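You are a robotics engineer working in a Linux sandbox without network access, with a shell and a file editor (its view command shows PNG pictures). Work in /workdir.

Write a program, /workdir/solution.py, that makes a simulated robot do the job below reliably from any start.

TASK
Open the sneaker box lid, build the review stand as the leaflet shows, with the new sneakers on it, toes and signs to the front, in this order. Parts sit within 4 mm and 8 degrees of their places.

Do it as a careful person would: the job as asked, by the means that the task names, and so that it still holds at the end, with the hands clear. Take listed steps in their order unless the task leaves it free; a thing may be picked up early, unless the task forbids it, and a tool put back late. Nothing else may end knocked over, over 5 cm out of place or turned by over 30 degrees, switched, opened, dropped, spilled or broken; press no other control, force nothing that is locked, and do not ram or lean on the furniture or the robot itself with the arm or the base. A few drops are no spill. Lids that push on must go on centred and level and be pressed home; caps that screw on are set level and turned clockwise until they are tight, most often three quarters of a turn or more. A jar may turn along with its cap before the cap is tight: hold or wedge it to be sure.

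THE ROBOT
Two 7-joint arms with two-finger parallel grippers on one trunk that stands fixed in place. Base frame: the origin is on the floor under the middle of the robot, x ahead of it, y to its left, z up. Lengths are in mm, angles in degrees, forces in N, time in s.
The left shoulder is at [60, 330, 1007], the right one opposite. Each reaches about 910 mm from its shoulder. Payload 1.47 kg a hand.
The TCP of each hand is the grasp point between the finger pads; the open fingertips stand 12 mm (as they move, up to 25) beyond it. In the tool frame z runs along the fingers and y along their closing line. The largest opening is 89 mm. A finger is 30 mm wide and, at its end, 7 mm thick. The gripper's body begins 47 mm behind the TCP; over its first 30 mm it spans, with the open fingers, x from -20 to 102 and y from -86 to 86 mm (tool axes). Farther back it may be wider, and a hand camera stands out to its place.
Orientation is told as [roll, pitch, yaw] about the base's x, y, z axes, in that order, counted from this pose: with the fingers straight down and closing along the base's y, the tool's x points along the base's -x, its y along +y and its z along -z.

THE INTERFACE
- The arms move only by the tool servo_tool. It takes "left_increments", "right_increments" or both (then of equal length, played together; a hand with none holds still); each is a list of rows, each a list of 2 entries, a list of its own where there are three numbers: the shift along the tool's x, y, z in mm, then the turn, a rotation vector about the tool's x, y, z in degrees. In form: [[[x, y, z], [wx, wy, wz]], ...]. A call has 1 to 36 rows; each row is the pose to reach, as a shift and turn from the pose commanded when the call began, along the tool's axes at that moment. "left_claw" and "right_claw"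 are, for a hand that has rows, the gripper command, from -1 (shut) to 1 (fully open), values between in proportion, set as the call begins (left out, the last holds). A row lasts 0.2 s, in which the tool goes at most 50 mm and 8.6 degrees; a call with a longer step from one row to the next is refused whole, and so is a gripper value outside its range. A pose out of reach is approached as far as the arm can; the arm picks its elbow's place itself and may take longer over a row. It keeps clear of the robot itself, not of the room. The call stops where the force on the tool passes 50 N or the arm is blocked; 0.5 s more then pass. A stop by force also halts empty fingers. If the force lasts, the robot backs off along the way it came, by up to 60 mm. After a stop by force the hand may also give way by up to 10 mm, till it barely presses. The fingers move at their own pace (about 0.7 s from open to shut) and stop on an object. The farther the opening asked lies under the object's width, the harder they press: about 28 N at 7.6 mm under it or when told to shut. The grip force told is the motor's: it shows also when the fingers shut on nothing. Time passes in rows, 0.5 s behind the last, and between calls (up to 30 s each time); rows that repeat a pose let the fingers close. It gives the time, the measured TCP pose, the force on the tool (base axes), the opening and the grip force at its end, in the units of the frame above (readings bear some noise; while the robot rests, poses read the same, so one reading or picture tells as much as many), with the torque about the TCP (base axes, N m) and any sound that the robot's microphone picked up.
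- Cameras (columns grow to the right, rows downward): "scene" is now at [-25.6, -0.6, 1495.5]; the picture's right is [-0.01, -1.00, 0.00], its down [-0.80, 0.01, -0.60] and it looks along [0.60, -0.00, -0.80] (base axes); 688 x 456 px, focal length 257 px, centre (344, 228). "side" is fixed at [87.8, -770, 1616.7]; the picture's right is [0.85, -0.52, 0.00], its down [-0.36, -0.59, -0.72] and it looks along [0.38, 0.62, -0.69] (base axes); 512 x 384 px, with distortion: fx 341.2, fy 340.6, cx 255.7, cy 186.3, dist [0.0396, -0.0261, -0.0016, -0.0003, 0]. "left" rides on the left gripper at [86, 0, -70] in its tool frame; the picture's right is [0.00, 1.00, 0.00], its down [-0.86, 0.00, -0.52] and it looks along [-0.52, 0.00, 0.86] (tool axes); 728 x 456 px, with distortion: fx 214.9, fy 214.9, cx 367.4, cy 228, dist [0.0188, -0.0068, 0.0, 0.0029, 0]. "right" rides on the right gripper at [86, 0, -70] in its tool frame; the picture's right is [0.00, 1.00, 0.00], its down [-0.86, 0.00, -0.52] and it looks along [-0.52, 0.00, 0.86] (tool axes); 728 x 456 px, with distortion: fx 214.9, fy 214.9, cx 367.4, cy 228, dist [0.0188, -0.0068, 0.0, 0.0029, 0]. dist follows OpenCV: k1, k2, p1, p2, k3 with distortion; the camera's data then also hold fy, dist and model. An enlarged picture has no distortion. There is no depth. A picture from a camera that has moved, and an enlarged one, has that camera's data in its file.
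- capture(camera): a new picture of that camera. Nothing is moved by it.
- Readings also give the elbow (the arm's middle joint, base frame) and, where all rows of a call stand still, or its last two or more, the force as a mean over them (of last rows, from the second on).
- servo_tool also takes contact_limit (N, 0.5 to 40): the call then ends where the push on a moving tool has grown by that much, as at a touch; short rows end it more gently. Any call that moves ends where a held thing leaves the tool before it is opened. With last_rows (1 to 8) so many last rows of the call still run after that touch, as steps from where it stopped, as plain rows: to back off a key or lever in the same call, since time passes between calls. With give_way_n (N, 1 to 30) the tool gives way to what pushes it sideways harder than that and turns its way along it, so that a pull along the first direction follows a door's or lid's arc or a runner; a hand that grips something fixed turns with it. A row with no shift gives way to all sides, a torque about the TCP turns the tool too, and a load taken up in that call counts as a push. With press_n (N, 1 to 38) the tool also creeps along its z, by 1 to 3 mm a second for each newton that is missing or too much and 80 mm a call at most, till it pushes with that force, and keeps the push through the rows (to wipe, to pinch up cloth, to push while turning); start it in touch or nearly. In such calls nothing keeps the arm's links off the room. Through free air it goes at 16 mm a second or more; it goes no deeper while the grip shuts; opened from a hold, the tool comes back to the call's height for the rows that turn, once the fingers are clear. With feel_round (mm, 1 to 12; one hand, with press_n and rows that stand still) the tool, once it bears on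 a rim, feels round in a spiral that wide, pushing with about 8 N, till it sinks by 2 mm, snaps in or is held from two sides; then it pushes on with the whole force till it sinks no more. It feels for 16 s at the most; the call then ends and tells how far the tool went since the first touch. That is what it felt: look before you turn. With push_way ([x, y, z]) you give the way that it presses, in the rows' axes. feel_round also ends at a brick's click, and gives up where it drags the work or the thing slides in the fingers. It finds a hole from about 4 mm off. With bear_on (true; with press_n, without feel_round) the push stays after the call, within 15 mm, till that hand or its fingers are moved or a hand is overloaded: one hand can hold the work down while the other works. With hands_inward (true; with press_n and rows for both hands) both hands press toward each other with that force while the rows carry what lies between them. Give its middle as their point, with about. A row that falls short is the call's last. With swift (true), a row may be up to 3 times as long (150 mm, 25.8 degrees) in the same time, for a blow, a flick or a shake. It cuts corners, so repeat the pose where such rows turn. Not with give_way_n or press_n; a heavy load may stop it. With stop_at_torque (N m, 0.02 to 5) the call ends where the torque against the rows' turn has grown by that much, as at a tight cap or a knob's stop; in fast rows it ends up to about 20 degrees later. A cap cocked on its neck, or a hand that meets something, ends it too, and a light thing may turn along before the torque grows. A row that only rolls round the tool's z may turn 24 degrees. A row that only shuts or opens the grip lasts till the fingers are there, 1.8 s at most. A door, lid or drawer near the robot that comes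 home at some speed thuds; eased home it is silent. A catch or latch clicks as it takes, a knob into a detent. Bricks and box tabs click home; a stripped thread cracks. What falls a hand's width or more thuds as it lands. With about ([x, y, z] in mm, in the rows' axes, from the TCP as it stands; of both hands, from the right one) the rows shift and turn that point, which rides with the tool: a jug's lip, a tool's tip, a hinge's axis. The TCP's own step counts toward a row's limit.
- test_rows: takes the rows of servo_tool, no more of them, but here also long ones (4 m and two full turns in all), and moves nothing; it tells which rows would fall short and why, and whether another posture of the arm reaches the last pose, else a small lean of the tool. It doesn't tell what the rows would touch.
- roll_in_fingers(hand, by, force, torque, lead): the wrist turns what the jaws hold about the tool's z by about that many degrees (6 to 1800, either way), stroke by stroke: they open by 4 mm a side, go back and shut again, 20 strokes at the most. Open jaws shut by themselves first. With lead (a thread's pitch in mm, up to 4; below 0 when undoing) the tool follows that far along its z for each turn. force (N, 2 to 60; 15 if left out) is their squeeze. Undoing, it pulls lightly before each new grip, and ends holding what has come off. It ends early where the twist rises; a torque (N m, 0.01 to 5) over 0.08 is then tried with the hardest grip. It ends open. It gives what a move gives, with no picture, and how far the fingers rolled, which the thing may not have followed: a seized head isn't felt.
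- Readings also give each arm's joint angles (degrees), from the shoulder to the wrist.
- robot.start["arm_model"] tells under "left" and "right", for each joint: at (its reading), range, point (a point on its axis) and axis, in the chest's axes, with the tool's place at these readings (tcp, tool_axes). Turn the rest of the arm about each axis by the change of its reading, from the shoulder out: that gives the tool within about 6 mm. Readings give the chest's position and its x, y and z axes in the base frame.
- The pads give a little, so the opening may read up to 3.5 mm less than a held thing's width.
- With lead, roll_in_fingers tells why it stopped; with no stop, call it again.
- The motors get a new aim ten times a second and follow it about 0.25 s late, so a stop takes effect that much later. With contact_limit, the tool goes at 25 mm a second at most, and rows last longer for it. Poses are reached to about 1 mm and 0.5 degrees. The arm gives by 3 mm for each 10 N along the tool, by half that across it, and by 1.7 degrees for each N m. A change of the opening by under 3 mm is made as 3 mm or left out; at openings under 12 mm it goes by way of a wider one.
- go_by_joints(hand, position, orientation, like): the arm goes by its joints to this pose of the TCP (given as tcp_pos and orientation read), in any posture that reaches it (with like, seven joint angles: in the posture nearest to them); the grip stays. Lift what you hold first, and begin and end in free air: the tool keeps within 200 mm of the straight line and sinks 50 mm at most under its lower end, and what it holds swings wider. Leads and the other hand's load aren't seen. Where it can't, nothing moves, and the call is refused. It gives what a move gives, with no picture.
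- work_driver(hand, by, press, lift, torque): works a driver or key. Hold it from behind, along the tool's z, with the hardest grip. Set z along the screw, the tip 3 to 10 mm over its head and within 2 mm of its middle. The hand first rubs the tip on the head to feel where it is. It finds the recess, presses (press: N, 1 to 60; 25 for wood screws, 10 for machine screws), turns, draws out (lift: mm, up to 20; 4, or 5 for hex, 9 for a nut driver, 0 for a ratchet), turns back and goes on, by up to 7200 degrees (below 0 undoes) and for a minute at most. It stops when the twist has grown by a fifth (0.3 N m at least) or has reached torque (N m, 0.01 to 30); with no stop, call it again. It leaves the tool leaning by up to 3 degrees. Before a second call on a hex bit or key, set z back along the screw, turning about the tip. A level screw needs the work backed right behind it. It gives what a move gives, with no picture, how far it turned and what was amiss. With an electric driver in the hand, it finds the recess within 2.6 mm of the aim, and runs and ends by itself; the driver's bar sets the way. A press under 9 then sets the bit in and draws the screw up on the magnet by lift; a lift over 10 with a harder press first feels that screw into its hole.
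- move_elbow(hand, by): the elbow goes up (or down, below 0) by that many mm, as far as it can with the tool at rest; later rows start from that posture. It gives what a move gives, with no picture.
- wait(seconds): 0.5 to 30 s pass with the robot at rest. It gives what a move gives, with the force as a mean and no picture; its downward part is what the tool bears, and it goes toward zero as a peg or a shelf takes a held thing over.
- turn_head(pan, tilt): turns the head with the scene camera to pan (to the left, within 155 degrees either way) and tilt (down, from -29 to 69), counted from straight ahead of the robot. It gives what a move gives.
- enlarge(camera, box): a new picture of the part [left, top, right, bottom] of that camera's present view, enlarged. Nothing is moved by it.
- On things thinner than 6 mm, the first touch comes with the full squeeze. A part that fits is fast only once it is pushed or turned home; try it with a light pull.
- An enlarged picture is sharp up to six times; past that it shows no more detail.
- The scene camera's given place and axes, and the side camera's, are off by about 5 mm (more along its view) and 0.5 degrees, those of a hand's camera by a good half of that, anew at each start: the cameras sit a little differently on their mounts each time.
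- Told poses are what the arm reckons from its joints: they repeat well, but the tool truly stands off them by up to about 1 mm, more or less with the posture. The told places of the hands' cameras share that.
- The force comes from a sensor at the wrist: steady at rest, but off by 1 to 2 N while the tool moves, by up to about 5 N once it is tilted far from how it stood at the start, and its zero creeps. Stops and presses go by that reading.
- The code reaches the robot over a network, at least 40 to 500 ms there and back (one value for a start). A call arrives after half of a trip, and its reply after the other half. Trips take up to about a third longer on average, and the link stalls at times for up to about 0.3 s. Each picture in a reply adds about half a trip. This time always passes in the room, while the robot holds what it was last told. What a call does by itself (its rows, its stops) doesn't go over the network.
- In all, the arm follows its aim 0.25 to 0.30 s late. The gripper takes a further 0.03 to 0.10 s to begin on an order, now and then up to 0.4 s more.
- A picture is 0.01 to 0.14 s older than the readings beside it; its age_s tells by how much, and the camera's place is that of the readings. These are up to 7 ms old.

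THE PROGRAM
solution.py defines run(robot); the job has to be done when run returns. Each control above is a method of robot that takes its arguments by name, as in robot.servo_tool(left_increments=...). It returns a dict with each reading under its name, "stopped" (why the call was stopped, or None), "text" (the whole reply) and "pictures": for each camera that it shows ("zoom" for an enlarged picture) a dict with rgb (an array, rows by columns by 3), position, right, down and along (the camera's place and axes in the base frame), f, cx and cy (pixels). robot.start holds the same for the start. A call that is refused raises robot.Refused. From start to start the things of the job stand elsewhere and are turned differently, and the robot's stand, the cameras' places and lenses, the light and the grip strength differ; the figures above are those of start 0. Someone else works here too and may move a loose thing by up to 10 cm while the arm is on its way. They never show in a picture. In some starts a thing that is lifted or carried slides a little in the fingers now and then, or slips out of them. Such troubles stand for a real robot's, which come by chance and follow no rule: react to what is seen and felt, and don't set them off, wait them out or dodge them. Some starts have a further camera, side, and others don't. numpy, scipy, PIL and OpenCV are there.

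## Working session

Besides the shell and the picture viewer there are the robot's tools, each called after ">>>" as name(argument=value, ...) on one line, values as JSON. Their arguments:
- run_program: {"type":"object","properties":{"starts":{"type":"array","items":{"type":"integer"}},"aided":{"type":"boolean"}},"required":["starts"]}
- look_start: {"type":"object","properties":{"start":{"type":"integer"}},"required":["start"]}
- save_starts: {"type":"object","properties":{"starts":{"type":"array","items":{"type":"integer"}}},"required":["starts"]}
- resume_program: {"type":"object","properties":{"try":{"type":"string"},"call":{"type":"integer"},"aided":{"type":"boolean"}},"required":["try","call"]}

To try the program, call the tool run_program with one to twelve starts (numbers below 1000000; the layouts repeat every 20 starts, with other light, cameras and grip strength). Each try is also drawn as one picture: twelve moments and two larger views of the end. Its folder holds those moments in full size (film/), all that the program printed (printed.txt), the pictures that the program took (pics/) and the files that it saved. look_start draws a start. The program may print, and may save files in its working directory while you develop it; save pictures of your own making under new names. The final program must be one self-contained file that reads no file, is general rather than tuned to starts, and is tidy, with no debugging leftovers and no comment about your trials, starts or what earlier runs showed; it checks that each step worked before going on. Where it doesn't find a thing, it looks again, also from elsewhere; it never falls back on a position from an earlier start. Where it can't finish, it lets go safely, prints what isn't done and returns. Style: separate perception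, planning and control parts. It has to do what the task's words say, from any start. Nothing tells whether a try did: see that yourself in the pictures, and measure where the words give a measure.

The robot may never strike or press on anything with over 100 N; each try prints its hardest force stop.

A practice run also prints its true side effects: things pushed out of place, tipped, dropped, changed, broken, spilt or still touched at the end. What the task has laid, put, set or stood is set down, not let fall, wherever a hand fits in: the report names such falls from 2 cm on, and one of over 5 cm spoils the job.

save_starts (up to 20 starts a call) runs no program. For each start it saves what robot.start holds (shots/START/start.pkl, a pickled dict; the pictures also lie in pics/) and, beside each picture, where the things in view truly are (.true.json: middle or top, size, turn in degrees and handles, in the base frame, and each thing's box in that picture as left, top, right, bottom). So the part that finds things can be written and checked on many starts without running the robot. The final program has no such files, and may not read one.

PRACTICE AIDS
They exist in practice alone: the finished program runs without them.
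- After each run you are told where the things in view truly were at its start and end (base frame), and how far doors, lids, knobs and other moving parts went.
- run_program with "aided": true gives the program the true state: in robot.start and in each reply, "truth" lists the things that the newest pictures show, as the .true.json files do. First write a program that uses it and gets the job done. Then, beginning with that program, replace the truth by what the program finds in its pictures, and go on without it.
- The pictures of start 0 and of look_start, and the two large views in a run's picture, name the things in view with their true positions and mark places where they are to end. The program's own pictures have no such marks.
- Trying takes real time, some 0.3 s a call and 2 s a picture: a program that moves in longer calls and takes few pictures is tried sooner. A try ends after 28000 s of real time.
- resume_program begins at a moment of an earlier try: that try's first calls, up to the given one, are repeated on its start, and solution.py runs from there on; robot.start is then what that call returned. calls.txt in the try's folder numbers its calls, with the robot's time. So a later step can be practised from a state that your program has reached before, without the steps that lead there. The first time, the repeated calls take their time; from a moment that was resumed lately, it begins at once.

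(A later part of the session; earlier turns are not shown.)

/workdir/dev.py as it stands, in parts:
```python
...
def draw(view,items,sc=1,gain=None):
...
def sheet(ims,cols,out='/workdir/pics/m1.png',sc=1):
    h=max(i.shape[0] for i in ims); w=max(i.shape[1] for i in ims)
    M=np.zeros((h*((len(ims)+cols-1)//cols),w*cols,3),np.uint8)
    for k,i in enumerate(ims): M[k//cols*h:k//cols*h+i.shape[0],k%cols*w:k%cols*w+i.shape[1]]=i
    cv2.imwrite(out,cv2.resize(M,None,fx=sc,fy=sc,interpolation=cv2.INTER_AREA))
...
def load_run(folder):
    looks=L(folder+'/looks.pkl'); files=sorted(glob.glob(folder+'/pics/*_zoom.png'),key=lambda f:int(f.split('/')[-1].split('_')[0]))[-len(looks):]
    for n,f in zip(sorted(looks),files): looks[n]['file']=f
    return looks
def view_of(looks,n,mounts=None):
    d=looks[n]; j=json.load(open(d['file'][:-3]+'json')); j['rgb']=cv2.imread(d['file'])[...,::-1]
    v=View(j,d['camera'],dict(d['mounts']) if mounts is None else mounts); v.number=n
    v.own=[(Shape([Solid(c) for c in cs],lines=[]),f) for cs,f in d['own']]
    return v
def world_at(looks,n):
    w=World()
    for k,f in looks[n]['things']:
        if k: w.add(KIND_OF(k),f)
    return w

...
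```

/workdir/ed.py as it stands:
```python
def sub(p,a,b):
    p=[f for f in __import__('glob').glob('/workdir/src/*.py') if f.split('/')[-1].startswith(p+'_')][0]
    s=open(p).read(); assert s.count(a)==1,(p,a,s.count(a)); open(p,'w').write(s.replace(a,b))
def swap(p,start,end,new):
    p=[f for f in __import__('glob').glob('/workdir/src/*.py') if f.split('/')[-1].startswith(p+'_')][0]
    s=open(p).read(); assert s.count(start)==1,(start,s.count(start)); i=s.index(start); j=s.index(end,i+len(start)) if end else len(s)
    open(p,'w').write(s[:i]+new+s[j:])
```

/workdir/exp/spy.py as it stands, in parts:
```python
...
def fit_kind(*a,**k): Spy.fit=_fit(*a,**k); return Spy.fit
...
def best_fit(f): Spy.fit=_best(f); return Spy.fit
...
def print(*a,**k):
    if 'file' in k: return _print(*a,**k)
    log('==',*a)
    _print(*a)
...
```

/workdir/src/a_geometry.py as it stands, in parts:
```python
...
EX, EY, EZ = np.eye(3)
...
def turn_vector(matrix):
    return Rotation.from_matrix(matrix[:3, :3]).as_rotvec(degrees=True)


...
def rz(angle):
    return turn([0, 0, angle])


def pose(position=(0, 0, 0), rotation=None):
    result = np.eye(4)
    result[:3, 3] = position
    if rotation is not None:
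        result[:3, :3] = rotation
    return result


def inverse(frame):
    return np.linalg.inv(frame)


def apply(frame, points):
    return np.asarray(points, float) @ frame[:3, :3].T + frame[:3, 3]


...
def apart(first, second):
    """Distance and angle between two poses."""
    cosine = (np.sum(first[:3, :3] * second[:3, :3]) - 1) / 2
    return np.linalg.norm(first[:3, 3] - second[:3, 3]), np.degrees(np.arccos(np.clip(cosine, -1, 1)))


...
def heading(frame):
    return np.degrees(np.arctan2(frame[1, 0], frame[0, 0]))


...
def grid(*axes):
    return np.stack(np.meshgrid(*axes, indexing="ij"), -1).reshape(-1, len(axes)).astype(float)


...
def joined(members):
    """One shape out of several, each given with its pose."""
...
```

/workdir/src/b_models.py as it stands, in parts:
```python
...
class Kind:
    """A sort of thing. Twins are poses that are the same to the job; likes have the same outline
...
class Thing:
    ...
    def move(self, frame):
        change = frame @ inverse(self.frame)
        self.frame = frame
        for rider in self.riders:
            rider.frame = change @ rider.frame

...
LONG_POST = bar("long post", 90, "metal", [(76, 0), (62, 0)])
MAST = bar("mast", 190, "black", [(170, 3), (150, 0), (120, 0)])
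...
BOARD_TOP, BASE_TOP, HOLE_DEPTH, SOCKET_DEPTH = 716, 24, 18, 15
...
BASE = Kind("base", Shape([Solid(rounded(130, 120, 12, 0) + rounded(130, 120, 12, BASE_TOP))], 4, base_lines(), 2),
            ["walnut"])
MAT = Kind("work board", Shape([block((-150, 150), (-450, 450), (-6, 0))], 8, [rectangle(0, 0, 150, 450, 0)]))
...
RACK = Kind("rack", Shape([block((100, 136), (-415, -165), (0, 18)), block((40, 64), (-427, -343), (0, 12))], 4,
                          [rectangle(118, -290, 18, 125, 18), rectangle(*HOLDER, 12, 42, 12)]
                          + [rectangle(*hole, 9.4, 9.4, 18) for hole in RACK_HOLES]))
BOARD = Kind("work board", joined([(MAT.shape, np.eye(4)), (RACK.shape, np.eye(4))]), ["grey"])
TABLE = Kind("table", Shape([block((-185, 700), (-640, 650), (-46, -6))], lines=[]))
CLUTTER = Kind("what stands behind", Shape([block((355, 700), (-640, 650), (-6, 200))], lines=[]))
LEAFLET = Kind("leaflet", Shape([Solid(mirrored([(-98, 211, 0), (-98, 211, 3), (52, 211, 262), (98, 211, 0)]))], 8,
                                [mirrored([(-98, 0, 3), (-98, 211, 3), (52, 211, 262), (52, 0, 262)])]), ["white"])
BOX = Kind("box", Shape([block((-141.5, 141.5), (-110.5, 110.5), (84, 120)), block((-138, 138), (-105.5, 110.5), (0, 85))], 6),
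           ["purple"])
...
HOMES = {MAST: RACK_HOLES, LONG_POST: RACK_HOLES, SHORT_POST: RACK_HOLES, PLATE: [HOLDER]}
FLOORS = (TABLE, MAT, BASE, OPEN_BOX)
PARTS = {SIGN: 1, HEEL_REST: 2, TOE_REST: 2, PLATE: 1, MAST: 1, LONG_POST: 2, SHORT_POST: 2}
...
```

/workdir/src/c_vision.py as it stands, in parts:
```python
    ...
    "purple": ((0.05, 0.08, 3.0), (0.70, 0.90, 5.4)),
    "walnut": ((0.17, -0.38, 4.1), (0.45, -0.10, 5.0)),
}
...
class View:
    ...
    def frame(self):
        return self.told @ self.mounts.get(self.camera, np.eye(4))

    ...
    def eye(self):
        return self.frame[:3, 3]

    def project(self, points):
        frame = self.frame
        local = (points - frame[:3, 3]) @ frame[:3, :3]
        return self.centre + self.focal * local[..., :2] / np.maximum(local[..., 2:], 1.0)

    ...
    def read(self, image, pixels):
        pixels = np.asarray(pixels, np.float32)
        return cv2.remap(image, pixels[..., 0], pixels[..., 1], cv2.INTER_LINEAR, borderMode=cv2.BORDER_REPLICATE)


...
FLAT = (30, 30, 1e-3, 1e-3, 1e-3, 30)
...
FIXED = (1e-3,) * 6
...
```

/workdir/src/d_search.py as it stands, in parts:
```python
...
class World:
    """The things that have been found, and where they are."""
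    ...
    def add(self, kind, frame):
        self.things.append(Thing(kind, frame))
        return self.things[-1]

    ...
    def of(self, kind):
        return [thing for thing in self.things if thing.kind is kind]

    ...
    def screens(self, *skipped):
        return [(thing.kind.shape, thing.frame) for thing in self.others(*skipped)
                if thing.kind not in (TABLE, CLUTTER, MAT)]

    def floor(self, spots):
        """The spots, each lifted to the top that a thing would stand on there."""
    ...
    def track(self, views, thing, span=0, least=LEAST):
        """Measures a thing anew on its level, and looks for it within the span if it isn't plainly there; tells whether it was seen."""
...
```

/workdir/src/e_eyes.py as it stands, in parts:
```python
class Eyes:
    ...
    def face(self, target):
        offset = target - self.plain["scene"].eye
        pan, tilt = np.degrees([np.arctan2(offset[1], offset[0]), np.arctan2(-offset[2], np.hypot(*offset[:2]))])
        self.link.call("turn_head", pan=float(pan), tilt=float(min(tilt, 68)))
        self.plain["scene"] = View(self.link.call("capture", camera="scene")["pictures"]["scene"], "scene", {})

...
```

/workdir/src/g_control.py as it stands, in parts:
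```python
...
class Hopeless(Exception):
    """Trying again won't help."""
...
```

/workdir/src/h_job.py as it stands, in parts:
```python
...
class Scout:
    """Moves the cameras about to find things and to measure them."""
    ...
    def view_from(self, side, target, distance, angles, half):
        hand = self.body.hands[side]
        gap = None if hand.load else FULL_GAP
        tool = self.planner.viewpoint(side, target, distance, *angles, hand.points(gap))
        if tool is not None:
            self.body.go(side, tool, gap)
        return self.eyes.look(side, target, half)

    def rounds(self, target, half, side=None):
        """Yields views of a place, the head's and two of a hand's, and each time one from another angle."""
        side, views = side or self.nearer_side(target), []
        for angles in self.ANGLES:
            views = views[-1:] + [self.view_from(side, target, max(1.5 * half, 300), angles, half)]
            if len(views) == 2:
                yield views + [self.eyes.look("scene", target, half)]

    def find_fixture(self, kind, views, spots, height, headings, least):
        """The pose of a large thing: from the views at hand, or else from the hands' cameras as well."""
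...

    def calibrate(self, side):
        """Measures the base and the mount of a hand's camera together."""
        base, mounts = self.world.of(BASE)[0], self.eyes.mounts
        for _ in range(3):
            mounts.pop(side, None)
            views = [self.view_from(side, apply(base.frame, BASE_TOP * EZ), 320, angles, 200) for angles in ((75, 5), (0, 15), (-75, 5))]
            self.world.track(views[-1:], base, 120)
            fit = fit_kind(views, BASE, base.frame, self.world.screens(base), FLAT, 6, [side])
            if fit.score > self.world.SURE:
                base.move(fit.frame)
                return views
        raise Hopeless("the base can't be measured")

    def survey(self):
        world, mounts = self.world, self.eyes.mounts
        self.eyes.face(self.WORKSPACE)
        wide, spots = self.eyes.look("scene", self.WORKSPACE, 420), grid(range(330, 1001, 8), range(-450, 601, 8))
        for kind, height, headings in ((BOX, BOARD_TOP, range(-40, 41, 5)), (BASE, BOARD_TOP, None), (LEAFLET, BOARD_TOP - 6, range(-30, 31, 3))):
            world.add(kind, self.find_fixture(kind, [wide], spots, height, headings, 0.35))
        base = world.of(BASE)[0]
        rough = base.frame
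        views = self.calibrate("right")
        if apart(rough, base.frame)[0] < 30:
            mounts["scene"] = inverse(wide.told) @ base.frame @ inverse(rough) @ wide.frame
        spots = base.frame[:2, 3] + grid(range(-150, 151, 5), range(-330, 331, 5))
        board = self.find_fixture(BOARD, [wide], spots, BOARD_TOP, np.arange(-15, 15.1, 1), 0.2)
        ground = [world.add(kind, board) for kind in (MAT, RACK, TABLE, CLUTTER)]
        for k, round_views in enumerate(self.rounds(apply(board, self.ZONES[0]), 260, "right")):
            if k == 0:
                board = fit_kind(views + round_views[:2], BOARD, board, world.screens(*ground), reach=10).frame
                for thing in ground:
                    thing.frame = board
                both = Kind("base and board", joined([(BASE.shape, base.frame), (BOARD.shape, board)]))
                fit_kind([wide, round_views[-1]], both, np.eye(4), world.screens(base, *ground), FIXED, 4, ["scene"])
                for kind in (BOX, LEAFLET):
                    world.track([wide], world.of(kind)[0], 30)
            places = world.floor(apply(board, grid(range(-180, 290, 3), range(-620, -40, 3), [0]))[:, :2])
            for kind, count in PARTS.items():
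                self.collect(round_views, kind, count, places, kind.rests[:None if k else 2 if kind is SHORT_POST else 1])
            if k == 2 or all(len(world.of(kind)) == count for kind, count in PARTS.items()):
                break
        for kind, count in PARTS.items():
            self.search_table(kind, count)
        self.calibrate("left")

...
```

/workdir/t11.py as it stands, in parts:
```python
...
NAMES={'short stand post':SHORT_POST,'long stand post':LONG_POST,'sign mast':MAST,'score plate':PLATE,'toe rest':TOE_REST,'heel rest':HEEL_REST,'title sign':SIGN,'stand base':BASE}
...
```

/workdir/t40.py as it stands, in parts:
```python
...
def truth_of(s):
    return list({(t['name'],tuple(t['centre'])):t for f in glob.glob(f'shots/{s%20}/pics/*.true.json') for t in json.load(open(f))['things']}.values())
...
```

>>> run_program(starts=[33,34,49,58,43,45], aided=true)

```text
start 33: the program ran to its end; ended at 97 s after 56 calls; force stops 0; side effects: none; picture: runs/026_start33/film.png
truly, at the start (base frame, mm): sneaker box lid middle [645.0, 321.0, 831.0], turned to -0.0 degrees (shut 0.0, open 165.0); stand base middle [645.0, 40.0, 728.0], turned -90.0 degrees; short stand post middle [836.0, -194.0, 735.0], turned -25.0 degrees; short stand post middle [770.0, -449.0, 741.0], turned -166.0 degrees; heel rest middle [630.0, -185.0, 735.0], turned -90.0 degrees; toe rest middle [517.0, -196.0, 732.0], turned 124.0 degrees; long stand post middle [763.0, -240.0, 761.0], turned -90.0 degrees; long stand post middle [763.0, -290.0, 761.0], turned -90.0 degrees; heel rest middle [843.0, -299.0, 729.0], turned -150.0 degrees; toe rest middle [621.0, -423.0, 732.0], turned 74.0 degrees; sign mast middle [763.0, -390.0, 811.0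], turned -90.0 degrees; title sign middle [701.0, -225.0, 749.0], turned -90.0 degrees; score plate middle [697.0, -385.0, 738.0], turned -90.0 degrees
truly, at the end (base frame, mm): sneaker box lid middle [645.0, 321.0, 831.0], turned to -0.0 degrees (shut 0.0, open 165.0); stand base middle [645.0, 40.0, 728.0], turned -90.0 degrees; short stand post middle [836.0, -194.0, 735.0], turned -25.0 degrees; short stand post middle [770.0, -449.0, 741.0], turned -166.0 degrees; heel rest middle [630.0, -185.0, 735.0], turned -90.0 degrees; toe rest middle [517.0, -196.0, 732.0], turned 124.0 degrees; long stand post middle [763.0, -240.0, 761.0], turned -90.0 degrees; long stand post middle [763.0, -290.0, 761.0], turned -90.0 degrees; heel rest middle [843.0, -299.0, 729.0], turned -150.0 degrees; toe rest middle [621.0, -423.0, 732.0], turned 74.0 degrees; sign mast middle [763.0, -390.0, 811.0], turned -90.0 degrees; title sign middle [701.0, -225.0, 749.0], turned -90.0 degrees; score plate middle [697.0, -385.0, 738.0], turned -90.0 degrees; gray work board middle [645.0, 0.0, 722.0], turned -90.0 degrees; sneaker box middle [645.0, 335.0, 775.0], turned -90.0 degrees
truly, parts that move: sneaker box lid turns from 0 (shut) to 165 (open) degrees: -0 at the start, -0 to -0 on the way, -0 at the end
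titl +65>73 | heel +64>81 +55>68 | toe  +65>75 +64>78 -30>34 | scor +50>61 -33>39 | mast +71>76 -36>39 -33>29 | long +66>79 +64>74 -43>48 | shor +60>75 +56>71

start 34: the program ran to its end; ended at 80 s after 51 calls; force stops 0; side effects: none; picture: runs/026_start34/film.png
truly, at the start (base frame, mm): sneaker box lid middle [645.0, 171.0, 831.0], turned to -0.0 degrees (shut 0.0, open 165.0); stand base middle [645.0, -110.0, 728.0], turned -90.0 degrees; short stand post middle [828.0, -385.0, 735.0], turned 100.0 degrees; short stand post middle [827.0, -515.0, 718.0], turned 15.0 degrees; heel rest middle [616.0, -309.0, 735.0], turned -95.0 degrees; toe rest middle [540.0, -340.0, 732.0], turned -90.0 degrees; long stand post middle [763.0, -390.0, 761.0], turned -90.0 degrees; long stand post middle [763.0, -440.0, 761.0], turned -90.0 degrees; heel rest middle [824.0, -569.0, 729.0], turned -84.0 degrees; toe rest middle [626.0, -574.0, 732.0], turned 8.0 degrees; sign mast middle [763.0, -540.0, 811.0], turned -90.0 degrees; title sign middle [701.0, -375.0, 749.0], turned -90.0 degrees; score plate middle [697.0, -535.0, 738.0], turned -90.0 degrees
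truly, at the end (base frame, mm): sneaker box lid middle [645.0, 171.0, 831.0], turned to -0.0 degrees (shut 0.0, open 165.0); stand base middle [645.0, -110.0, 728.0], turned -90.0 degrees; short stand post middle [828.0, -385.0, 735.0], turned 100.0 degrees; short stand post middle [827.0, -515.0, 718.0], turned 15.0 degrees; heel rest middle [616.0, -309.0, 735.0], turned -95.0 degrees; toe rest middle [540.0, -340.0, 732.0], turned -90.0 degrees; long stand post middle [763.0, -390.0, 761.0], turned -90.0 degrees; long stand post middle [763.0, -440.0, 761.0], turned -90.0 degrees; heel rest middle [824.0, -569.0, 729.0], turned -84.0 degrees; toe rest middle [626.0, -574.0, 732.0], turned 8.0 degrees; sign mast middle [763.0, -540.0, 811.0], turned -90.0 degrees; title sign middle [701.0, -375.0, 749.0], turned -90.0 degrees; score plate middle [697.0, -535.0, 738.0], turned -90.0 degrees; gray work board middle [645.0, -150.0, 722.0], turned -90.0 degrees
truly, parts that move: sneaker box lid turns from 0 (shut) to 165 (open) degrees: -0 at the start, -0 to -0 on the way, -0 at the end
titl +67>77 | heel +69>86 +49>58 | toe  +67>76 +64>78 | scor +58>73 | mast +72>76 -38>39 | long +69>79 +69>76 -39>45 | shor +69>81 +54>72 -33>36

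start 49: the program ran to its end; ended at 54 s after 34 calls; force stops 0; side effects: none; picture: runs/026_start49/film.png
truly, at the start (base frame, mm): sneaker box lid middle [545.0, 271.0, 831.0], turned to -0.0 degrees (shut 0.0, open 165.0); stand base middle [545.0, -10.0, 728.0], turned -90.0 degrees; short stand post middle [762.0, -278.0, 735.0], turned 42.0 degrees; short stand post middle [602.0, -373.0, 741.0], turned 12.0 degrees; heel rest middle [530.0, -235.0, 735.0], turned -90.0 degrees; toe rest middle [445.0, -275.0, 732.0], turned -81.0 degrees; long stand post middle [663.0, -290.0, 761.0], turned -90.0 degrees; long stand post middle [663.0, -340.0, 761.0], turned -90.0 degrees; heel rest middle [529.0, -515.0, 733.0], turned 44.0 degrees; toe rest middle [479.0, -392.0, 732.0], turned -144.0 degrees; sign mast middle [663.0, -440.0, 811.0], turned -90.0 degrees; title sign middle [601.0, -275.0, 749.0], turned -90.0 degrees; score plate middle [597.0, -435.0, 738.0], turned -90.0 degrees
truly, at the end (base frame, mm): sneaker box lid middle [545.0, 271.0, 831.0], turned to -0.0 degrees (shut 0.0, open 165.0); stand base middle [545.0, -10.0, 728.0], turned -90.0 degrees; short stand post middle [762.0, -278.0, 735.0], turned 42.0 degrees; short stand post middle [602.0, -373.0, 741.0], turned 12.0 degrees; heel rest middle [530.0, -235.0, 735.0], turned -90.0 degrees; toe rest middle [445.0, -275.0, 732.0], turned -81.0 degrees; long stand post middle [663.0, -290.0, 761.0], turned -90.0 degrees; long stand post middle [663.0, -340.0, 761.0], turned -90.0 degrees; heel rest middle [529.0, -515.0, 733.0], turned 44.0 degrees; toe rest middle [479.0, -392.0, 732.0], turned -144.0 degrees; sign mast middle [663.0, -440.0, 811.0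], turned -90.0 degrees; title sign middle [601.0, -275.0, 749.0], turned -90.0 degrees; score plate middle [597.0, -435.0, 738.0], turned -90.0 degrees; gray work board middle [545.0, -50.0, 722.0], turned -90.0 degrees; stand leaflet middle [803.0, 30.0, 843.0], turned -90.0 degrees; sneaker box middle [545.0, 285.0, 775.0], turned -90.0 degrees
truly, parts that move: sneaker box lid turns from 0 (shut) to 165 (open) degrees: -0 at the start, -0 to -0 on the way, -0 at the end
the base can't be measured

start 58: the program ran to its end; ended at 78 s after 58 calls; force stops 0; side effects: none; picture: runs/026_start58/film.png
truly, at the start (base frame, mm): sneaker box lid middle [575.0, 325.0, 831.0], turned to -0.0 degrees (shut 0.0, open 165.0); stand base middle [574.0, 44.0, 728.0], turned -90.0 degrees; short stand post middle [781.0, -233.0, 735.0], turned -7.0 degrees; short stand post middle [752.0, -253.0, 718.0], turned 91.0 degrees; heel rest middle [560.0, -181.0, 735.0], turned -90.0 degrees; toe rest middle [450.0, -183.0, 732.0], turned -26.0 degrees; long stand post middle [692.0, -236.0, 761.0], turned -90.0 degrees; long stand post middle [692.0, -286.0, 761.0], turned -90.0 degrees; heel rest middle [560.0, -311.0, 735.0], turned -90.0 degrees; toe rest middle [478.0, -357.0, 732.0], turned 65.0 degrees; sign mast middle [692.0, -386.0, 811.0], turned -90.0 degrees; title sign middle [630.0, -221.0, 749.0], turned -90.0 degrees; score plate middle [626.0, -381.0, 738.0], turned -90.0 degrees
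truly, at the end (base frame, mm): sneaker box lid middle [575.0, 325.0, 831.0], turned to -0.0 degrees (shut 0.0, open 165.0); stand base middle [574.0, 44.0, 728.0], turned -90.0 degrees; short stand post middle [781.0, -233.0, 735.0], turned -7.0 degrees; short stand post middle [752.0, -253.0, 718.0], turned 91.0 degrees; heel rest middle [560.0, -181.0, 735.0], turned -90.0 degrees; toe rest middle [450.0, -183.0, 732.0], turned -26.0 degrees; long stand post middle [692.0, -236.0, 761.0], turned -90.0 degrees; long stand post middle [692.0, -286.0, 761.0], turned -90.0 degrees; heel rest middle [560.0, -311.0, 735.0], turned -90.0 degrees; toe rest middle [478.0, -357.0, 732.0], turned 65.0 degrees; sign mast middle [692.0, -386.0, 811.0], turned -90.0 degrees; title sign middle [630.0, -221.0, 749.0], turned -90.0 degrees; score plate middle [626.0, -381.0, 738.0], turned -90.0 degrees; sneaker box middle [575.0, 339.0, 775.0], turned -90.0 degrees; gray work board middle [574.0, 4.0, 722.0], turned -90.0 degrees
truly, parts that move: sneaker box lid turns from 0 (shut) to 165 (open) degrees: -0 at the start, -0 to -0 on the way, -0 at the end
titl +69>81 | heel +69>83 +67>83 | toe  +73>83 +64>81 | scor +59>71 -30>34 | mast +84>90 -42>41 | long +73>85 +66>77 -43>52 -35>45 | shor +72>83 +64>81 -43>46

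start 43: the program ran to its end; ended at 86 s after 58 calls; force stops 0; side effects: none; picture: runs/026_start43/film.png
truly, at the start (base frame, mm): sneaker box lid middle [645.0, 271.0, 831.0], turned to -0.0 degrees (shut 0.0, open 165.0); stand base middle [645.0, -10.0, 728.0], turned -90.0 degrees; short stand post middle [685.0, -187.0, 741.0], turned 106.0 degrees; short stand post middle [834.0, -309.0, 735.0], turned -55.0 degrees; heel rest middle [631.0, -235.0, 735.0], turned -90.0 degrees; toe rest middle [501.0, -235.0, 732.0], turned 83.0 degrees; long stand post middle [763.0, -290.0, 761.0], turned -90.0 degrees; long stand post middle [763.0, -340.0, 761.0], turned -90.0 degrees; heel rest middle [651.0, -475.0, 735.0], turned 86.0 degrees; toe rest middle [524.0, -408.0, 732.0], turned -80.0 degrees; sign mast middle [763.0, -440.0, 811.0], turned -90.0 degrees; title sign middle [701.0, -275.0, 749.0], turned -90.0 degrees; score plate middle [697.0, -435.0, 738.0], turned -90.0 degrees
truly, at the end (base frame, mm): sneaker box lid middle [645.0, 271.0, 831.0], turned to -0.0 degrees (shut 0.0, open 165.0); stand base middle [645.0, -10.0, 728.0], turned -90.0 degrees; short stand post middle [685.0, -187.0, 741.0], turned 106.0 degrees; short stand post middle [834.0, -309.0, 735.0], turned -55.0 degrees; heel rest middle [631.0, -235.0, 735.0], turned -90.0 degrees; toe rest middle [501.0, -235.0, 732.0], turned 83.0 degrees; long stand post middle [763.0, -290.0, 761.0], turned -90.0 degrees; long stand post middle [763.0, -340.0, 761.0], turned -90.0 degrees; heel rest middle [651.0, -475.0, 735.0], turned 86.0 degrees; toe rest middle [524.0, -408.0, 732.0], turned -80.0 degrees; sign mast middle [763.0, -440.0, 811.0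], turned -90.0 degrees; title sign middle [701.0, -275.0, 749.0], turned -90.0 degrees; score plate middle [697.0, -435.0, 738.0], turned -90.0 degrees; gray work board middle [645.0, -50.0, 722.0], turned -90.0 degrees
truly, parts that move: sneaker box lid turns from 0 (shut) to 165 (open) degrees: -0 at the start, -0 to -0 on the way, -0 at the end
titl +59>68 | heel +62>80 +58>72 | toe  +57>68 +56>70 -30>30 | scor +50>60 | mast +67>76 -33>23 | long +65>76 +62>72 -32>39 -31>37 | shor +59>71 +57>76 -41>44 -33>44

start 45: the program ran to its end; ended at 83 s after 57 calls; force stops 0; side effects: none; picture: runs/026_start45/film.png
truly, at the start (base frame, mm): sneaker box lid middle [595.0, 171.0, 831.0], turned to -0.0 degrees (shut 0.0, open 165.0); stand base middle [557.0, -93.0, 728.0], turned -167.0 degrees; short stand post middle [818.0, -336.0, 735.0], turned -86.0 degrees; short stand post middle [793.0, -516.0, 735.0], turned -40.0 degrees; heel rest middle [580.0, -335.0, 735.0], turned -90.0 degrees; toe rest middle [490.0, -340.0, 732.0], turned -90.0 degrees; long stand post middle [713.0, -390.0, 761.0], turned -90.0 degrees; long stand post middle [713.0, -440.0, 761.0], turned -90.0 degrees; heel rest middle [580.0, -562.0, 735.0], turned -73.0 degrees; toe rest middle [454.0, -470.0, 732.0], turned 59.0 degrees; sign mast middle [713.0, -540.0, 811.0], turned -90.0 degrees; title sign middle [651.0, -375.0, 749.0], turned -90.0 degrees; score plate middle [647.0, -535.0, 738.0], turned -90.0 degrees
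truly, at the end (base frame, mm): sneaker box lid middle [595.0, 171.0, 831.0], turned to -0.0 degrees (shut 0.0, open 165.0); stand base middle [557.0, -93.0, 728.0], turned -167.0 degrees; short stand post middle [818.0, -336.0, 735.0], turned -86.0 degrees; short stand post middle [793.0, -516.0, 735.0], turned -40.0 degrees; heel rest middle [580.0, -335.0, 735.0], turned -90.0 degrees; toe rest middle [490.0, -340.0, 732.0], turned -90.0 degrees; long stand post middle [713.0, -390.0, 761.0], turned -90.0 degrees; long stand post middle [713.0, -440.0, 761.0], turned -90.0 degrees; heel rest middle [580.0, -562.0, 735.0], turned -73.0 degrees; toe rest middle [454.0, -470.0, 732.0], turned 59.0 degrees; sign mast middle [713.0, -540.0, 811.0], turned -90.0 degrees; title sign middle [651.0, -375.0, 749.0], turned -90.0 degrees; score plate middle [647.0, -535.0, 738.0], turned -90.0 degrees; gray work board middle [595.0, -150.0, 722.0], turned -90.0 degrees
truly, parts that move: sneaker box lid turns from 0 (shut) to 165 (open) degrees: -0 at the start, -0 to -0 on the way, -0 at the end
titl +63>70 | heel +60>74 +57>69 | toe  +57>72 +56>67 | scor +55>64 | mast -52>59 -41>40 -36>37 | long +60>54 +59>59 -38>40 -36>41 | shor +64>74 +48>53 -36>41
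```

```bash
cd /workdir && for s in 49 45; do grep -v "  fits \(titl\|heel\|toe\|sco\|long\|short\)" runs/026_start$s/log.txt | cut -c1-150 | head -30; done; python3 - <<'EOF'
from dev import *
looks=load_run('runs/026_start49'); ns=sorted(looks); print(ns)
ims=[]
for n in ns[:4]:
    v=view_of(looks,n); W=world_at(looks,ns[1])
    ims.append(draw(v,[(t.kind.shape,t.frame) for t in W.things]))
sheet(ims,2,sc=.95)
EOF
```

```text
    3 #1     go_by_joints None  
    7 #2     go_by_joints None  
    8 #5   fits box [5] [0.58, 0.36, 0.22, 0.18] [537.  286.6 716. ]
    8 #5   add box [537.  286.6 716. ] 0 
    8 #5   fits base [5] [0.69, 0.54, 0.44, 0.43] [533.9  -6.8 716. ]
    8 #5   add base [533.9  -6.8 716. ] 0 ERR[-11.1   3.2  -0. ] yaw-0 tilt 0.0/0
    8 #5   fits leaflet [5] [0.69, 0.47, 0.41, 0.31] [795.4  32.5 710. ]
    8 #5   add leaflet [795.4  32.5 710. ] -1 
   25 #15   fits base [15] [0.57, 0.41, 0.33, 0.25] [550.6 -11.  716. ]
   25 #15   track base [15] True 0.57 n508 [17.2  0. ] ERR[ 5.6 -1.   0. ] yaw-0 tilt 0.0/0
   40 #25   fits base [25] [0.59, 0.44, 0.32, 0.25] [547.7 -11.  716. ]
   40 #25   track base [25] True 0.54 n508 [0.4 0.1] ERR[ 5.2 -0.9 -0. ] yaw-0 tilt 0.0/0
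   54 #34   fits base [34] [0.6, 0.4, 0.34, 0.31] [547.8 -10.9 716. ]
   54 #34   track base [34] True 0.55 n506 [0.2 0.1] ERR[ 5.4 -0.9 -0. ] yaw-0 tilt 0.0/0
    3 #1     go_by_joints None  
    7 #2     go_by_joints None  
    8 #5   fits box [5] [0.44, 0.28, 0.27, 0.21] [605.1 187.3 716. ]
    8 #5   add box [605.1 187.3 716. ] 0 
    8 #5   fits base [5] [0.51, 0.39, 0.38, 0.36] [568.7 -95.  716. ]
    8 #5   add base [568.7 -95.  716. ] -77 ERR[11.7 -2.   0. ] yaw-0 tilt 0.0/0
    8 #5   fits leaflet [5] [0.74, 0.46, 0.34, 0.32] [884.6 -80.1 710. ]
    8 #5   add leaflet [884.6 -80.1 710. ] 0 
   26 #16   fits base [16] [0.67, 0.47, 0.26, 0.22] [560.5 -89.1 716. ]
   26 #16   track base [16] True 0.67 n508 [10.1  0.1] ERR[ 3.5  3.9 -0. ] yaw-1 tilt 0.0/0
   26 #16 calibrated right 0.80 [-2.3  1.3 -0.7] [-0.3 -0.2 -0. ] ERR[ 0.2  0.8 -0. ] yaw-1 tilt 0.0/0
   26 #16   fits work board [5] [0.32, 0.26, 0.24, 0.23] [ 596.  -156.6  716. ]
   26 #16   add work board [ 596.  -156.6  716. ] 0 
   26 #16   add rack [ 596.  -156.6  716. ] 0 
   26 #16   add table [ 596.  -156.6  716. ] 0 
   26 #16   add what stands behind [ 596.  -156.6  716. ] 0 
   38 #25   fits box [5] [0.5, 0.28, 0.22, 0.11] [599.5 184.8 716. ]
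   38 #25   track box [5] True 0.49 n385 [3.1 0.4] 
   38 #25   fits leaflet [5] [0.62, 0.32, 0.21, 0.18] [855.7 -72.9 710. ]
   38 #25   track leaflet [5] True 0.62 n160 [29.8  0.7] 
   38 #27   add title sign [ 651.4 -374.4  716. ] 180 ERR[0.4 0.6 0.5] yaw180 tilt 0.0/0
   38 #29   add heel rest [ 577.8 -333.8  716. ] 0 ERR[1.  1.1 0.5] yaw-0 tilt 0.0/0
   38 #31   add heel rest [ 576.7 -562.6  714.2] 16 ERR[-0.4  0.4 -1.3] yaw-1 tilt 0.5/0
   38 #33   add toe rest [ 490.5 -338.4  716. ] 0 ERR[0.5 1.6 0.5] yaw-0 tilt 0.0/0
   38 #35   add toe rest [ 453.9 -468.7  716. ] 149 ERR[-0.1  1.3  0.5] yaw0 tilt 0.0/0
   38 #37   add score plate [ 646.5 -534.9  716. ] 0 ERR[-0.5  0.1  0. ] yaw-0 tilt 0.0/0
   38 #37   fits mast [20, 24, 25] [0.52, 0.41, 0.36, 0.36, 0.36] [ 707.4 -541.2  716. ]
   38 #45   add long post [ 713.4 -439.9  716. ] 0 ERR[0.4 0.1 0. ] yaw-0 tilt 0.0/0
   38 #47   add long post [ 713.7 -389.8  716. ] 0 ERR[0.7 0.2 0. ] yaw-0 tilt 0.0/0
   38 #53   add short post [ 815.8 -338.7  710. ] 4 ERR[-2.2 -2.7 -0. ] yaw0 tilt 0.0/0
[5, 9, 12, 15, 19, 22, 25, 28, 31, 34]
```

View /workdir/pics/m1.png

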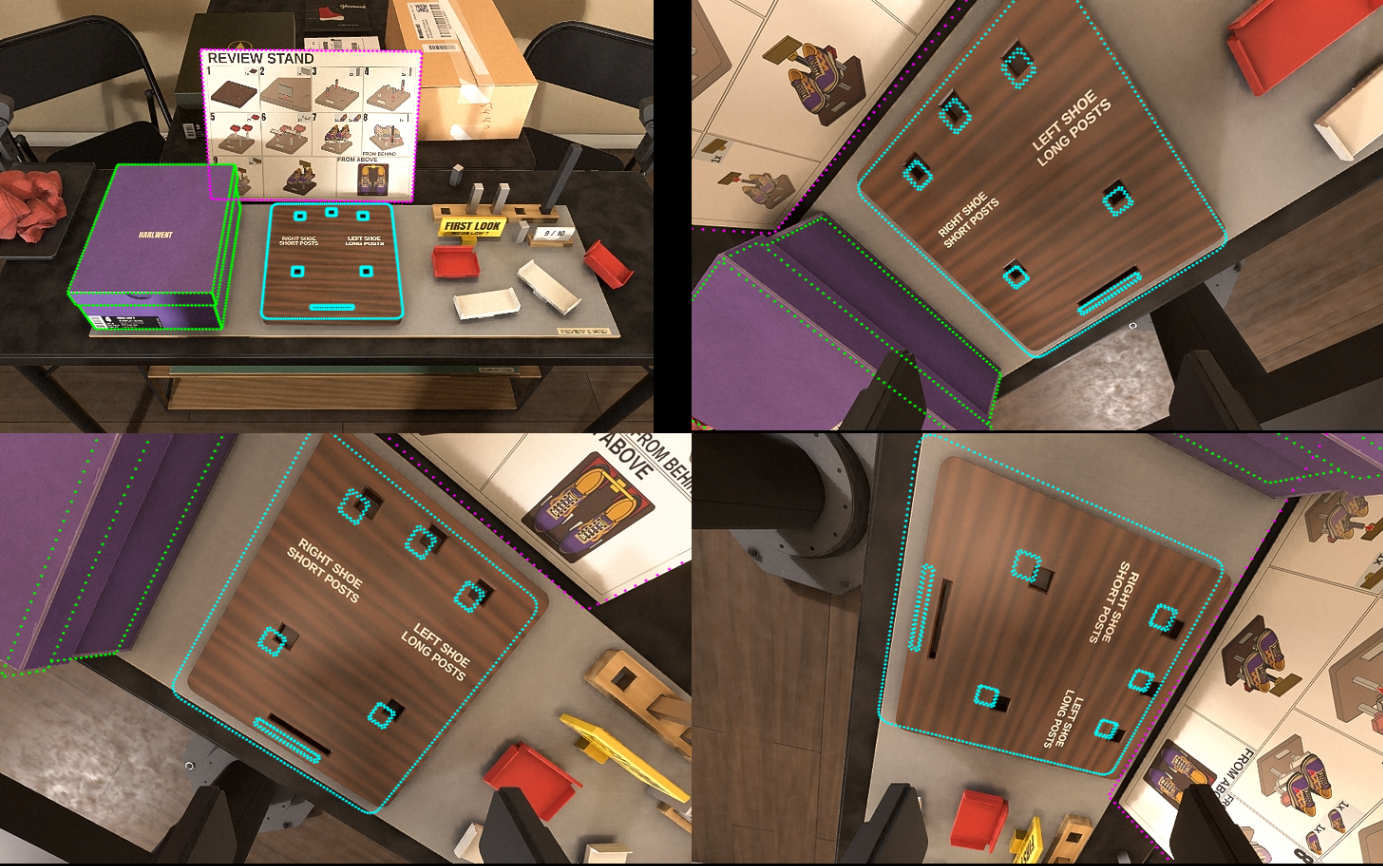

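```bash
cd /workdir && python3 - <<'EOF'
from dev import *
looks=load_run('runs/026_start45'); ns=sorted(looks); print(ns[:10])
m=looks[27]['mounts']; W=world_at(looks,53)
print({k:(v[:3,3],turn_vector(v)) for k,v in m.items()})
ims=[]
for n in (20,24,25):
    v=view_of(looks,n,dict(m)); f=pose((713,-540,716))
    g=fit_kind([v],MAST,f,[],(4,4,4,.01,.01,.01),4); print(n,round(g.score,2),g.frame[:3,3]-f[:3,3],v.eye)
    c=v.project(np.array([700,-500,790])).astype(int); im=draw(v,[(MAST.shape,f),(RACK.shape,W.of(MAT)[0].frame)]+[(LONG_POST.shape,pose((713,y,716))) for y in(-390,-440)],sc=2)
    im=cv2.copyMakeBorder(im,300,300,300,300,0); ims.append(im[2*c[1]+40:2*c[1]+560,2*c[0]+40:2*c[0]+560])
sheet(ims,3)
print(W.of(MAT)[0].frame[:3,3],heading(W.of(MAT)[0].frame))
EOF
```

```text
[5, 9, 12, 16, 20, 24, 25, 26, 27, 28]
{'right': (array([-2.31,  1.25, -0.7 ]), array([-0.32, -0.23, -0.02])), 'scene': (array([0.66, 3.69, 3.65]), array([-0.21, -0.11,  0.49]))}
20 0.72 [-0.38  0.38  0.91] [ 633.8  -348.98 1088.49]
24 0.67 [-0.43 -0.56  0.92] [ 586.73 -564.37 1089.63]
25 0.55 [-3.77 -2.53 -2.17] [ -22.63   -0.36 1495.03]
[ 601.01 -146.2   716.  ] -1.866028554155243
```

View /workdir/pics/m1.png

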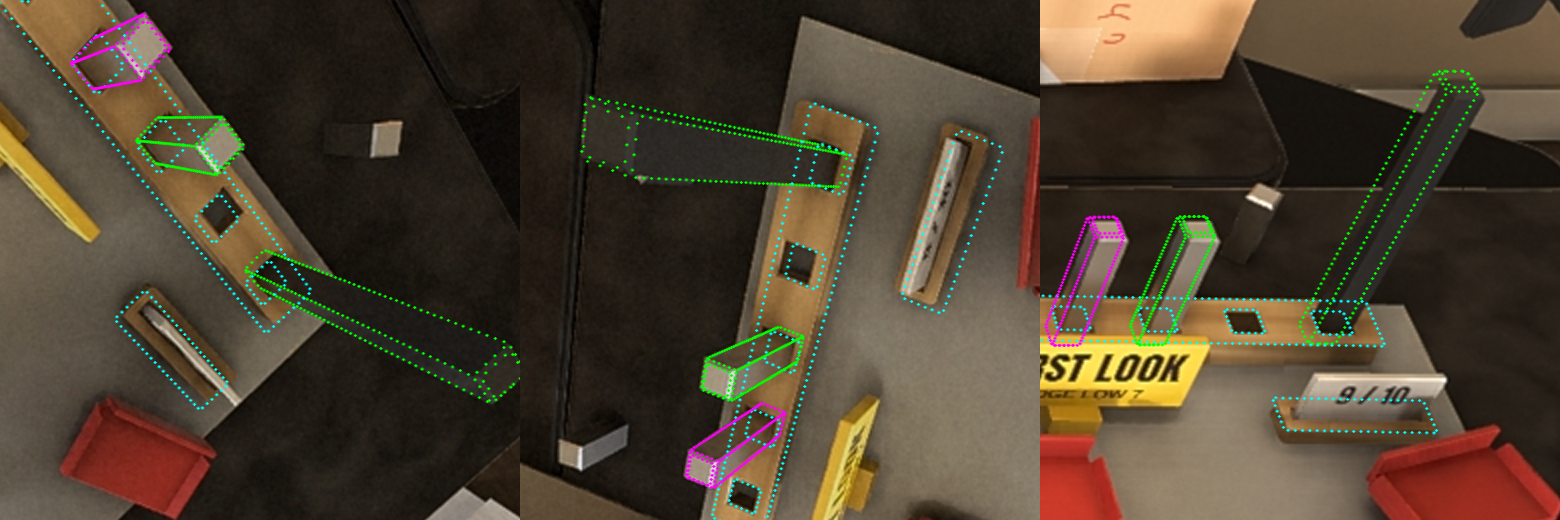

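```bash
cd /workdir && python3 - <<'EOF'
from dev import *
for run,ns in (('026_start45',(20,24,25)),('026_start33',None),('025_start21',None),('024_start10',None),('026_start58',None)):
    looks=load_run('runs/'+run); k=sorted(looks); s=int(run.split('start')[1])%20
    T=[t for f in glob.glob(f'shots/{s}/pics/*.true.json') for t in json.load(open(f))['things']]
    X,Y,_=[t for t in T if t['name']=='sneaker box lid'][0]['centre']; m=looks[k[8]]['mounts']
    for n in k[4:7]:
        v=view_of(looks,n,dict(m)); P=np.array([(X+118+dx,Y-321+y,734) for y in (-365,-315,-265,-215,-175) for dx in(-13,13)])
        L_=v.read(v.level,v.project(P)[None])[0]; print(np.median(np.c_[L_[:,0]-L_[:,1],L_[:,2]-L_[:,1],L_[:,1]],0),end=' ')
    print()
EOF
cat > /tmp/p6.py <<'EOF'
from ed import *
sub('c','''    "walnut":''','''    "beech": ((0.17, -0.62, 4.6), (0.42, -0.30, 5.5)),
    "walnut":''')
sub('b','''(RACK.shape, np.eye(4))]), ["grey"])''','''(RACK.shape, np.eye(4))]), ["grey", "beech"])''')
swap('h','''    def calibrate(self''','''            places = world.floor(apply(board, grid(range(-180, 290''','''    def calibrate(self, side):
        """Measures the base and the mount of a hand's camera together, starting from what each view tells alone."""
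        base, mounts = self.world.of(BASE)[0], self.eyes.mounts
        for twist in (75, 60, 90):
            mounts.pop(side, None)
            views, spots = [], []
            for angles in ((twist, 5), (0, 15), (-twist, 5)):
                views.append(self.view_from(side, apply(base.frame, BASE_TOP * EZ), 320, angles, 200))
                self.world.track(views[-1:], base, 120)
                spots.append(base.frame[:2, 3])
            slopes = np.vstack([np.c_[np.eye(2), -view.told[:2, :2]] for view in views])
            spot, offset = np.linalg.lstsq(slopes, np.ravel(spots), rcond=0.05)[0].reshape(2, 2)
            mounts[side] = pose((*offset, 0))
            fit = fit_kind(views, BASE, pose((*spot, BOARD_TOP), base.frame[:3, :3]), self.world.screens(base), FLAT, 5, [side])
            if fit.score > self.world.SURE:
                base.move(fit.frame)
                return views
        raise Hopeless("the base can't be measured")

    def measure_board(self, hand_views, head_views):
        """Measures the work board by a hand's views, and then the mount of the head's camera by the board and the base."""
        world, mounts = self.world, self.eyes.mounts
        base, ground = world.of(BASE)[0], [thing for thing in world.things if thing.kind in GROUND]
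        starts = [ground[0].frame @ pose((x, y, 0), rz(angle)) for x, y, angle in grid((-7, 0, 7), (-7, 0, 7), (-1.2, 0, 1.2))]
        board = best_fit(fit_kind(hand_views, BOARD, start, world.screens(*ground), reach=4) for start in starts).frame
        for thing in ground:
            thing.frame = board
        both = Kind("base and board", joined([(BASE.shape, base.frame), (BOARD.shape, board)]))
        rough, fits = mounts.get("scene", np.eye(4)), {}
        for reach, roll in itertools.product((3, 7), (-0.6, 0, 0.6)):
            mounts["scene"] = rough @ pose(rotation=rz(roll))
            fits[fit_kind(head_views, both, np.eye(4), world.screens(base, *ground), FIXED, reach, ["scene"])] = mounts["scene"]
        mounts["scene"] = fits[best_fit(fits)]

    def survey(self):
        world, mounts = self.world, self.eyes.mounts
        self.eyes.face(self.WORKSPACE)
        wide, spots = self.eyes.look("scene", self.WORKSPACE, 420), grid(range(330, 1001, 8), range(-450, 601, 8))
        for kind, height, headings in ((BOX, BOARD_TOP, range(-40, 41, 5)), (BASE, BOARD_TOP, None), (LEAFLET, BOARD_TOP - 6, range(-30, 31, 3))):
            world.add(kind, self.find_fixture(kind, [wide], spots, height, headings, 0.35))
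        base = world.of(BASE)[0]
        rough = base.frame
        views = self.calibrate("right")
        if apart(rough, base.frame)[0] < 40:
            mounts["scene"] = inverse(wide.told) @ base.frame @ inverse(rough) @ wide.frame
        spots = base.frame[:2, 3] + grid(range(-150, 151, 5), range(-330, 331, 5))
        board = self.find_fixture(BOARD, [wide], spots, BOARD_TOP, np.arange(-15, 15.1, 1), 0.2)
        for kind in GROUND:
            world.add(kind, board)
        for k, round_views in enumerate(self.rounds(apply(board, self.ZONES[0]), 260, "right")):
            if k == 0:
                self.measure_board(views + round_views[:2], [wide, round_views[-1]])
                board = world.of(MAT)[0].frame
                for kind in (BOX, LEAFLET):
                    world.track([wide], world.of(kind)[0], 30)
''')
sub('b','''FLOORS = (TABLE''','''GROUND = (MAT, RACK, TABLE, CLUTTER)
FLOORS = (TABLE''')
EOF
python3 /tmp/p6.py
cat > t41.py <<'EOF'
# replay of calibration and board fit on recorded looks
from dev import *
import sys,time,types
from t40 import truth_of
from t11 import NAMES
class Done(Exception): pass
for run in sys.argv[1:]:
    looks=load_run('runs/'+run); s=int(run.split('start')[1]); T=truth_of(s); k=sorted(looks); mounts={}
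    X,Y,_=[t for t in T if t['name']=='sneaker box lid'][0]['centre']; it=iter(k); seen=[]
    def look(*a):
        v=view_of(looks,next(it),mounts); seen.append(v); return v
    eyes=types.SimpleNamespace(mounts=mounts,face=lambda t:0,look=look); W=World(); sc=Scout(eyes,W,None,None); sc.view_from=look
    def collect(*a): raise Done
    sc.collect=collect; t0=time.time(); scores=[]
    _b=best_fit
    import dev
    def bf(f):
        f=list(f); r=_b(f)
        if len(f) in(27,6): scores.append(round(float(r.score),2))
        return r
    dev.best_fit=bf
    try: sc.survey()
    except Done: pass
    except Exception as e: print(run,repr(e),mounts,W.of(BASE)[0].frame[:3,3]); continue
    finally: dev.best_fit=_b
    b=W.of(MAT)[0].frame; c=lambda n:np.array([t for t in T if t['name']==n][0]['centre'])
    m=pose(c('sign mast')-[0,0,95]); g=fit_kind([seen[-1]],MAST,m,[],(4,4,4,.01,.01,.01),4)
    print(run[4:],'mount',mounts['right'][:3,3].round(1),'base',(W.of(BASE)[0].frame[:2,3]-c('stand base')[:2]).round(1),'board',(b[:2,3]-[X,Y-321]).round(1),round(heading(b),2),scores,'head',(g.frame[:3,3]-m[:3,3]).round(1),'box',(W.of(BOX)[0].frame[:2,3]-[X,Y+11.5]).round(),'leaf',(W.of(LEAFLET)[0].frame[:2,3]-[X+259,Y-241]).round(),'%.0fs'%(time.time()-t0),flush=True)
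EOF
(python3 t41.py 026_start33 026_start34 026_start49 026_start58 026_start43 026_start45 025_start35 > /tmp/a.txt 2>&1 &); python3 t41.py 025_start21 024_start6 024_start10 024_start14 023_start2 024_start1 025_start33; sleep 10; cat /tmp/a.txt
```

```text
[ 0.25 -0.45  4.84] [ 0.24 -0.44  4.93] [ 0.27 -0.45  4.99] 
[ 0.27 -0.44  5.1 ] [ 0.26 -0.42  5.05] [ 0.28 -0.46  4.96] 
[ 0.28 -0.48  5.08] [ 0.27 -0.47  5.01] [ 0.31 -0.5   5.16] 
[ 0.29 -0.49  4.93] [ 0.28 -0.46  4.91] [ 0.29 -0.5   5.05] 
[ 0.25 -0.43  5.07] [ 0.24 -0.41  4.96] [ 0.27 -0.44  4.9 ] 
start21 mount [-0.4 -0.2 -2.8] base [-0.1  0.1] board [-0.5  0.5] 0.03 [0.75, 0.66] head [-0.7 -2.3  0.7] box [4. 2.] leaf [18.  7.] 12s
start6 mount [ 0.4 -0.4 -1.1] base [0.6 1.8] board [0.5 1.6] 0.02 [0.75, 0.65] head [ 2.1 -0.8  4.2] box [0. 4.] leaf [7. 3.] 9s
start10 mount [-0.8 -1.1  5.8] base [ 1.4 -0.2] board [ 1.4 -0.1] -0.22 [0.75, 0.7] head [-0.9 -2.4  0.6] box [5. 1.] leaf [ 3. -2.] 13s
start14 mount [-1.5  0.2  6. ] base [1.4 0.3] board [ 1.  -0.5] -0.04 [0.67, 0.63] head [-0.7  0.3 -1.4] box [4. 1.] leaf [ 7. -1.] 11s
start2 mount [-1.5 -0.9  6.4] base [-0.7 -0. ] board [-1.   0.3] 0.07 [0.71, 0.66] head [-0.1  1.9 -1.5] box [ 1. -1.] leaf [-0.  0.] 12s
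start1 mount [ 0.5  2.1 -0.2] base [0.5 0.5] board [-0.1  0.5] 0.08 [0.63, 0.6] head [-0.6  4.6 -3.1] box [ 1. -2.] leaf [-3.  3.] 10s
start33 mount [0.9 1.2 0.3] base [-0.9 -1.3] board [-1.5 -0.9] -0.09 [0.56, 0.62] head [ 0.8 -3.5  4. ] box [-0.  2.] leaf [18.  5.] 11s
start33 mount [0.7 1.1 0.3] base [-1.1 -1.5] board [-1.6 -1.3] -0.01 [0.58, 0.62] head [ 0.5 -3.7  4. ] box [-1.  2.] leaf [18.  5.] 10s
start34 mount [ 1.2  0.9 -2. ] base [ 0.3 -0. ] board [ 0.  -0.3] 0.03 [0.73, 0.62] head [-1.  -3.6  2.1] box [3. 5.] leaf [ 6. -3.] 12s
start49 mount [-3.  -2.  -4.9] base [ 0.3 -0.3] board [-0.   0.5] -0.17 [0.86, 0.71] head [0. 0. 0.] box [-0. -0.] leaf [4. 1.] 11s
start58 mount [-1.4 -4.3  0.2] base [1.6 0.7] board [0.5 0.5] -0.21 [0.79, 0.62] head [ 1.5  5.7 -1.9] box [-1. -2.] leaf [ 7. 18.] 11s
start43 mount [ 0.4  2.6 -5.9] base [-0.3 -1.5] board [-0.9 -1.6] -0.2 [0.57, 0.63] head [-3.5 -2.5 -2.6] box [ 5. -1.] leaf [ 2. -4.] 12s
start45 mount [-2.6  1.5 -0.7] base [0.2 0.7] board [-0.   0.4] -0.09 [0.69, 0.61] head [ 0.9 -4.8  6.3] box [2. 8.] leaf [21. -6.] 10s
start35 mount [-1.1 -0.8  7.2] base [ 5.2 -6.3] board [  6.2 -10.2] 0.12 [0.32, 0.37] head [0. 0. 0.] box [ 9. -3.] leaf [ 19. -11.] 13s
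```

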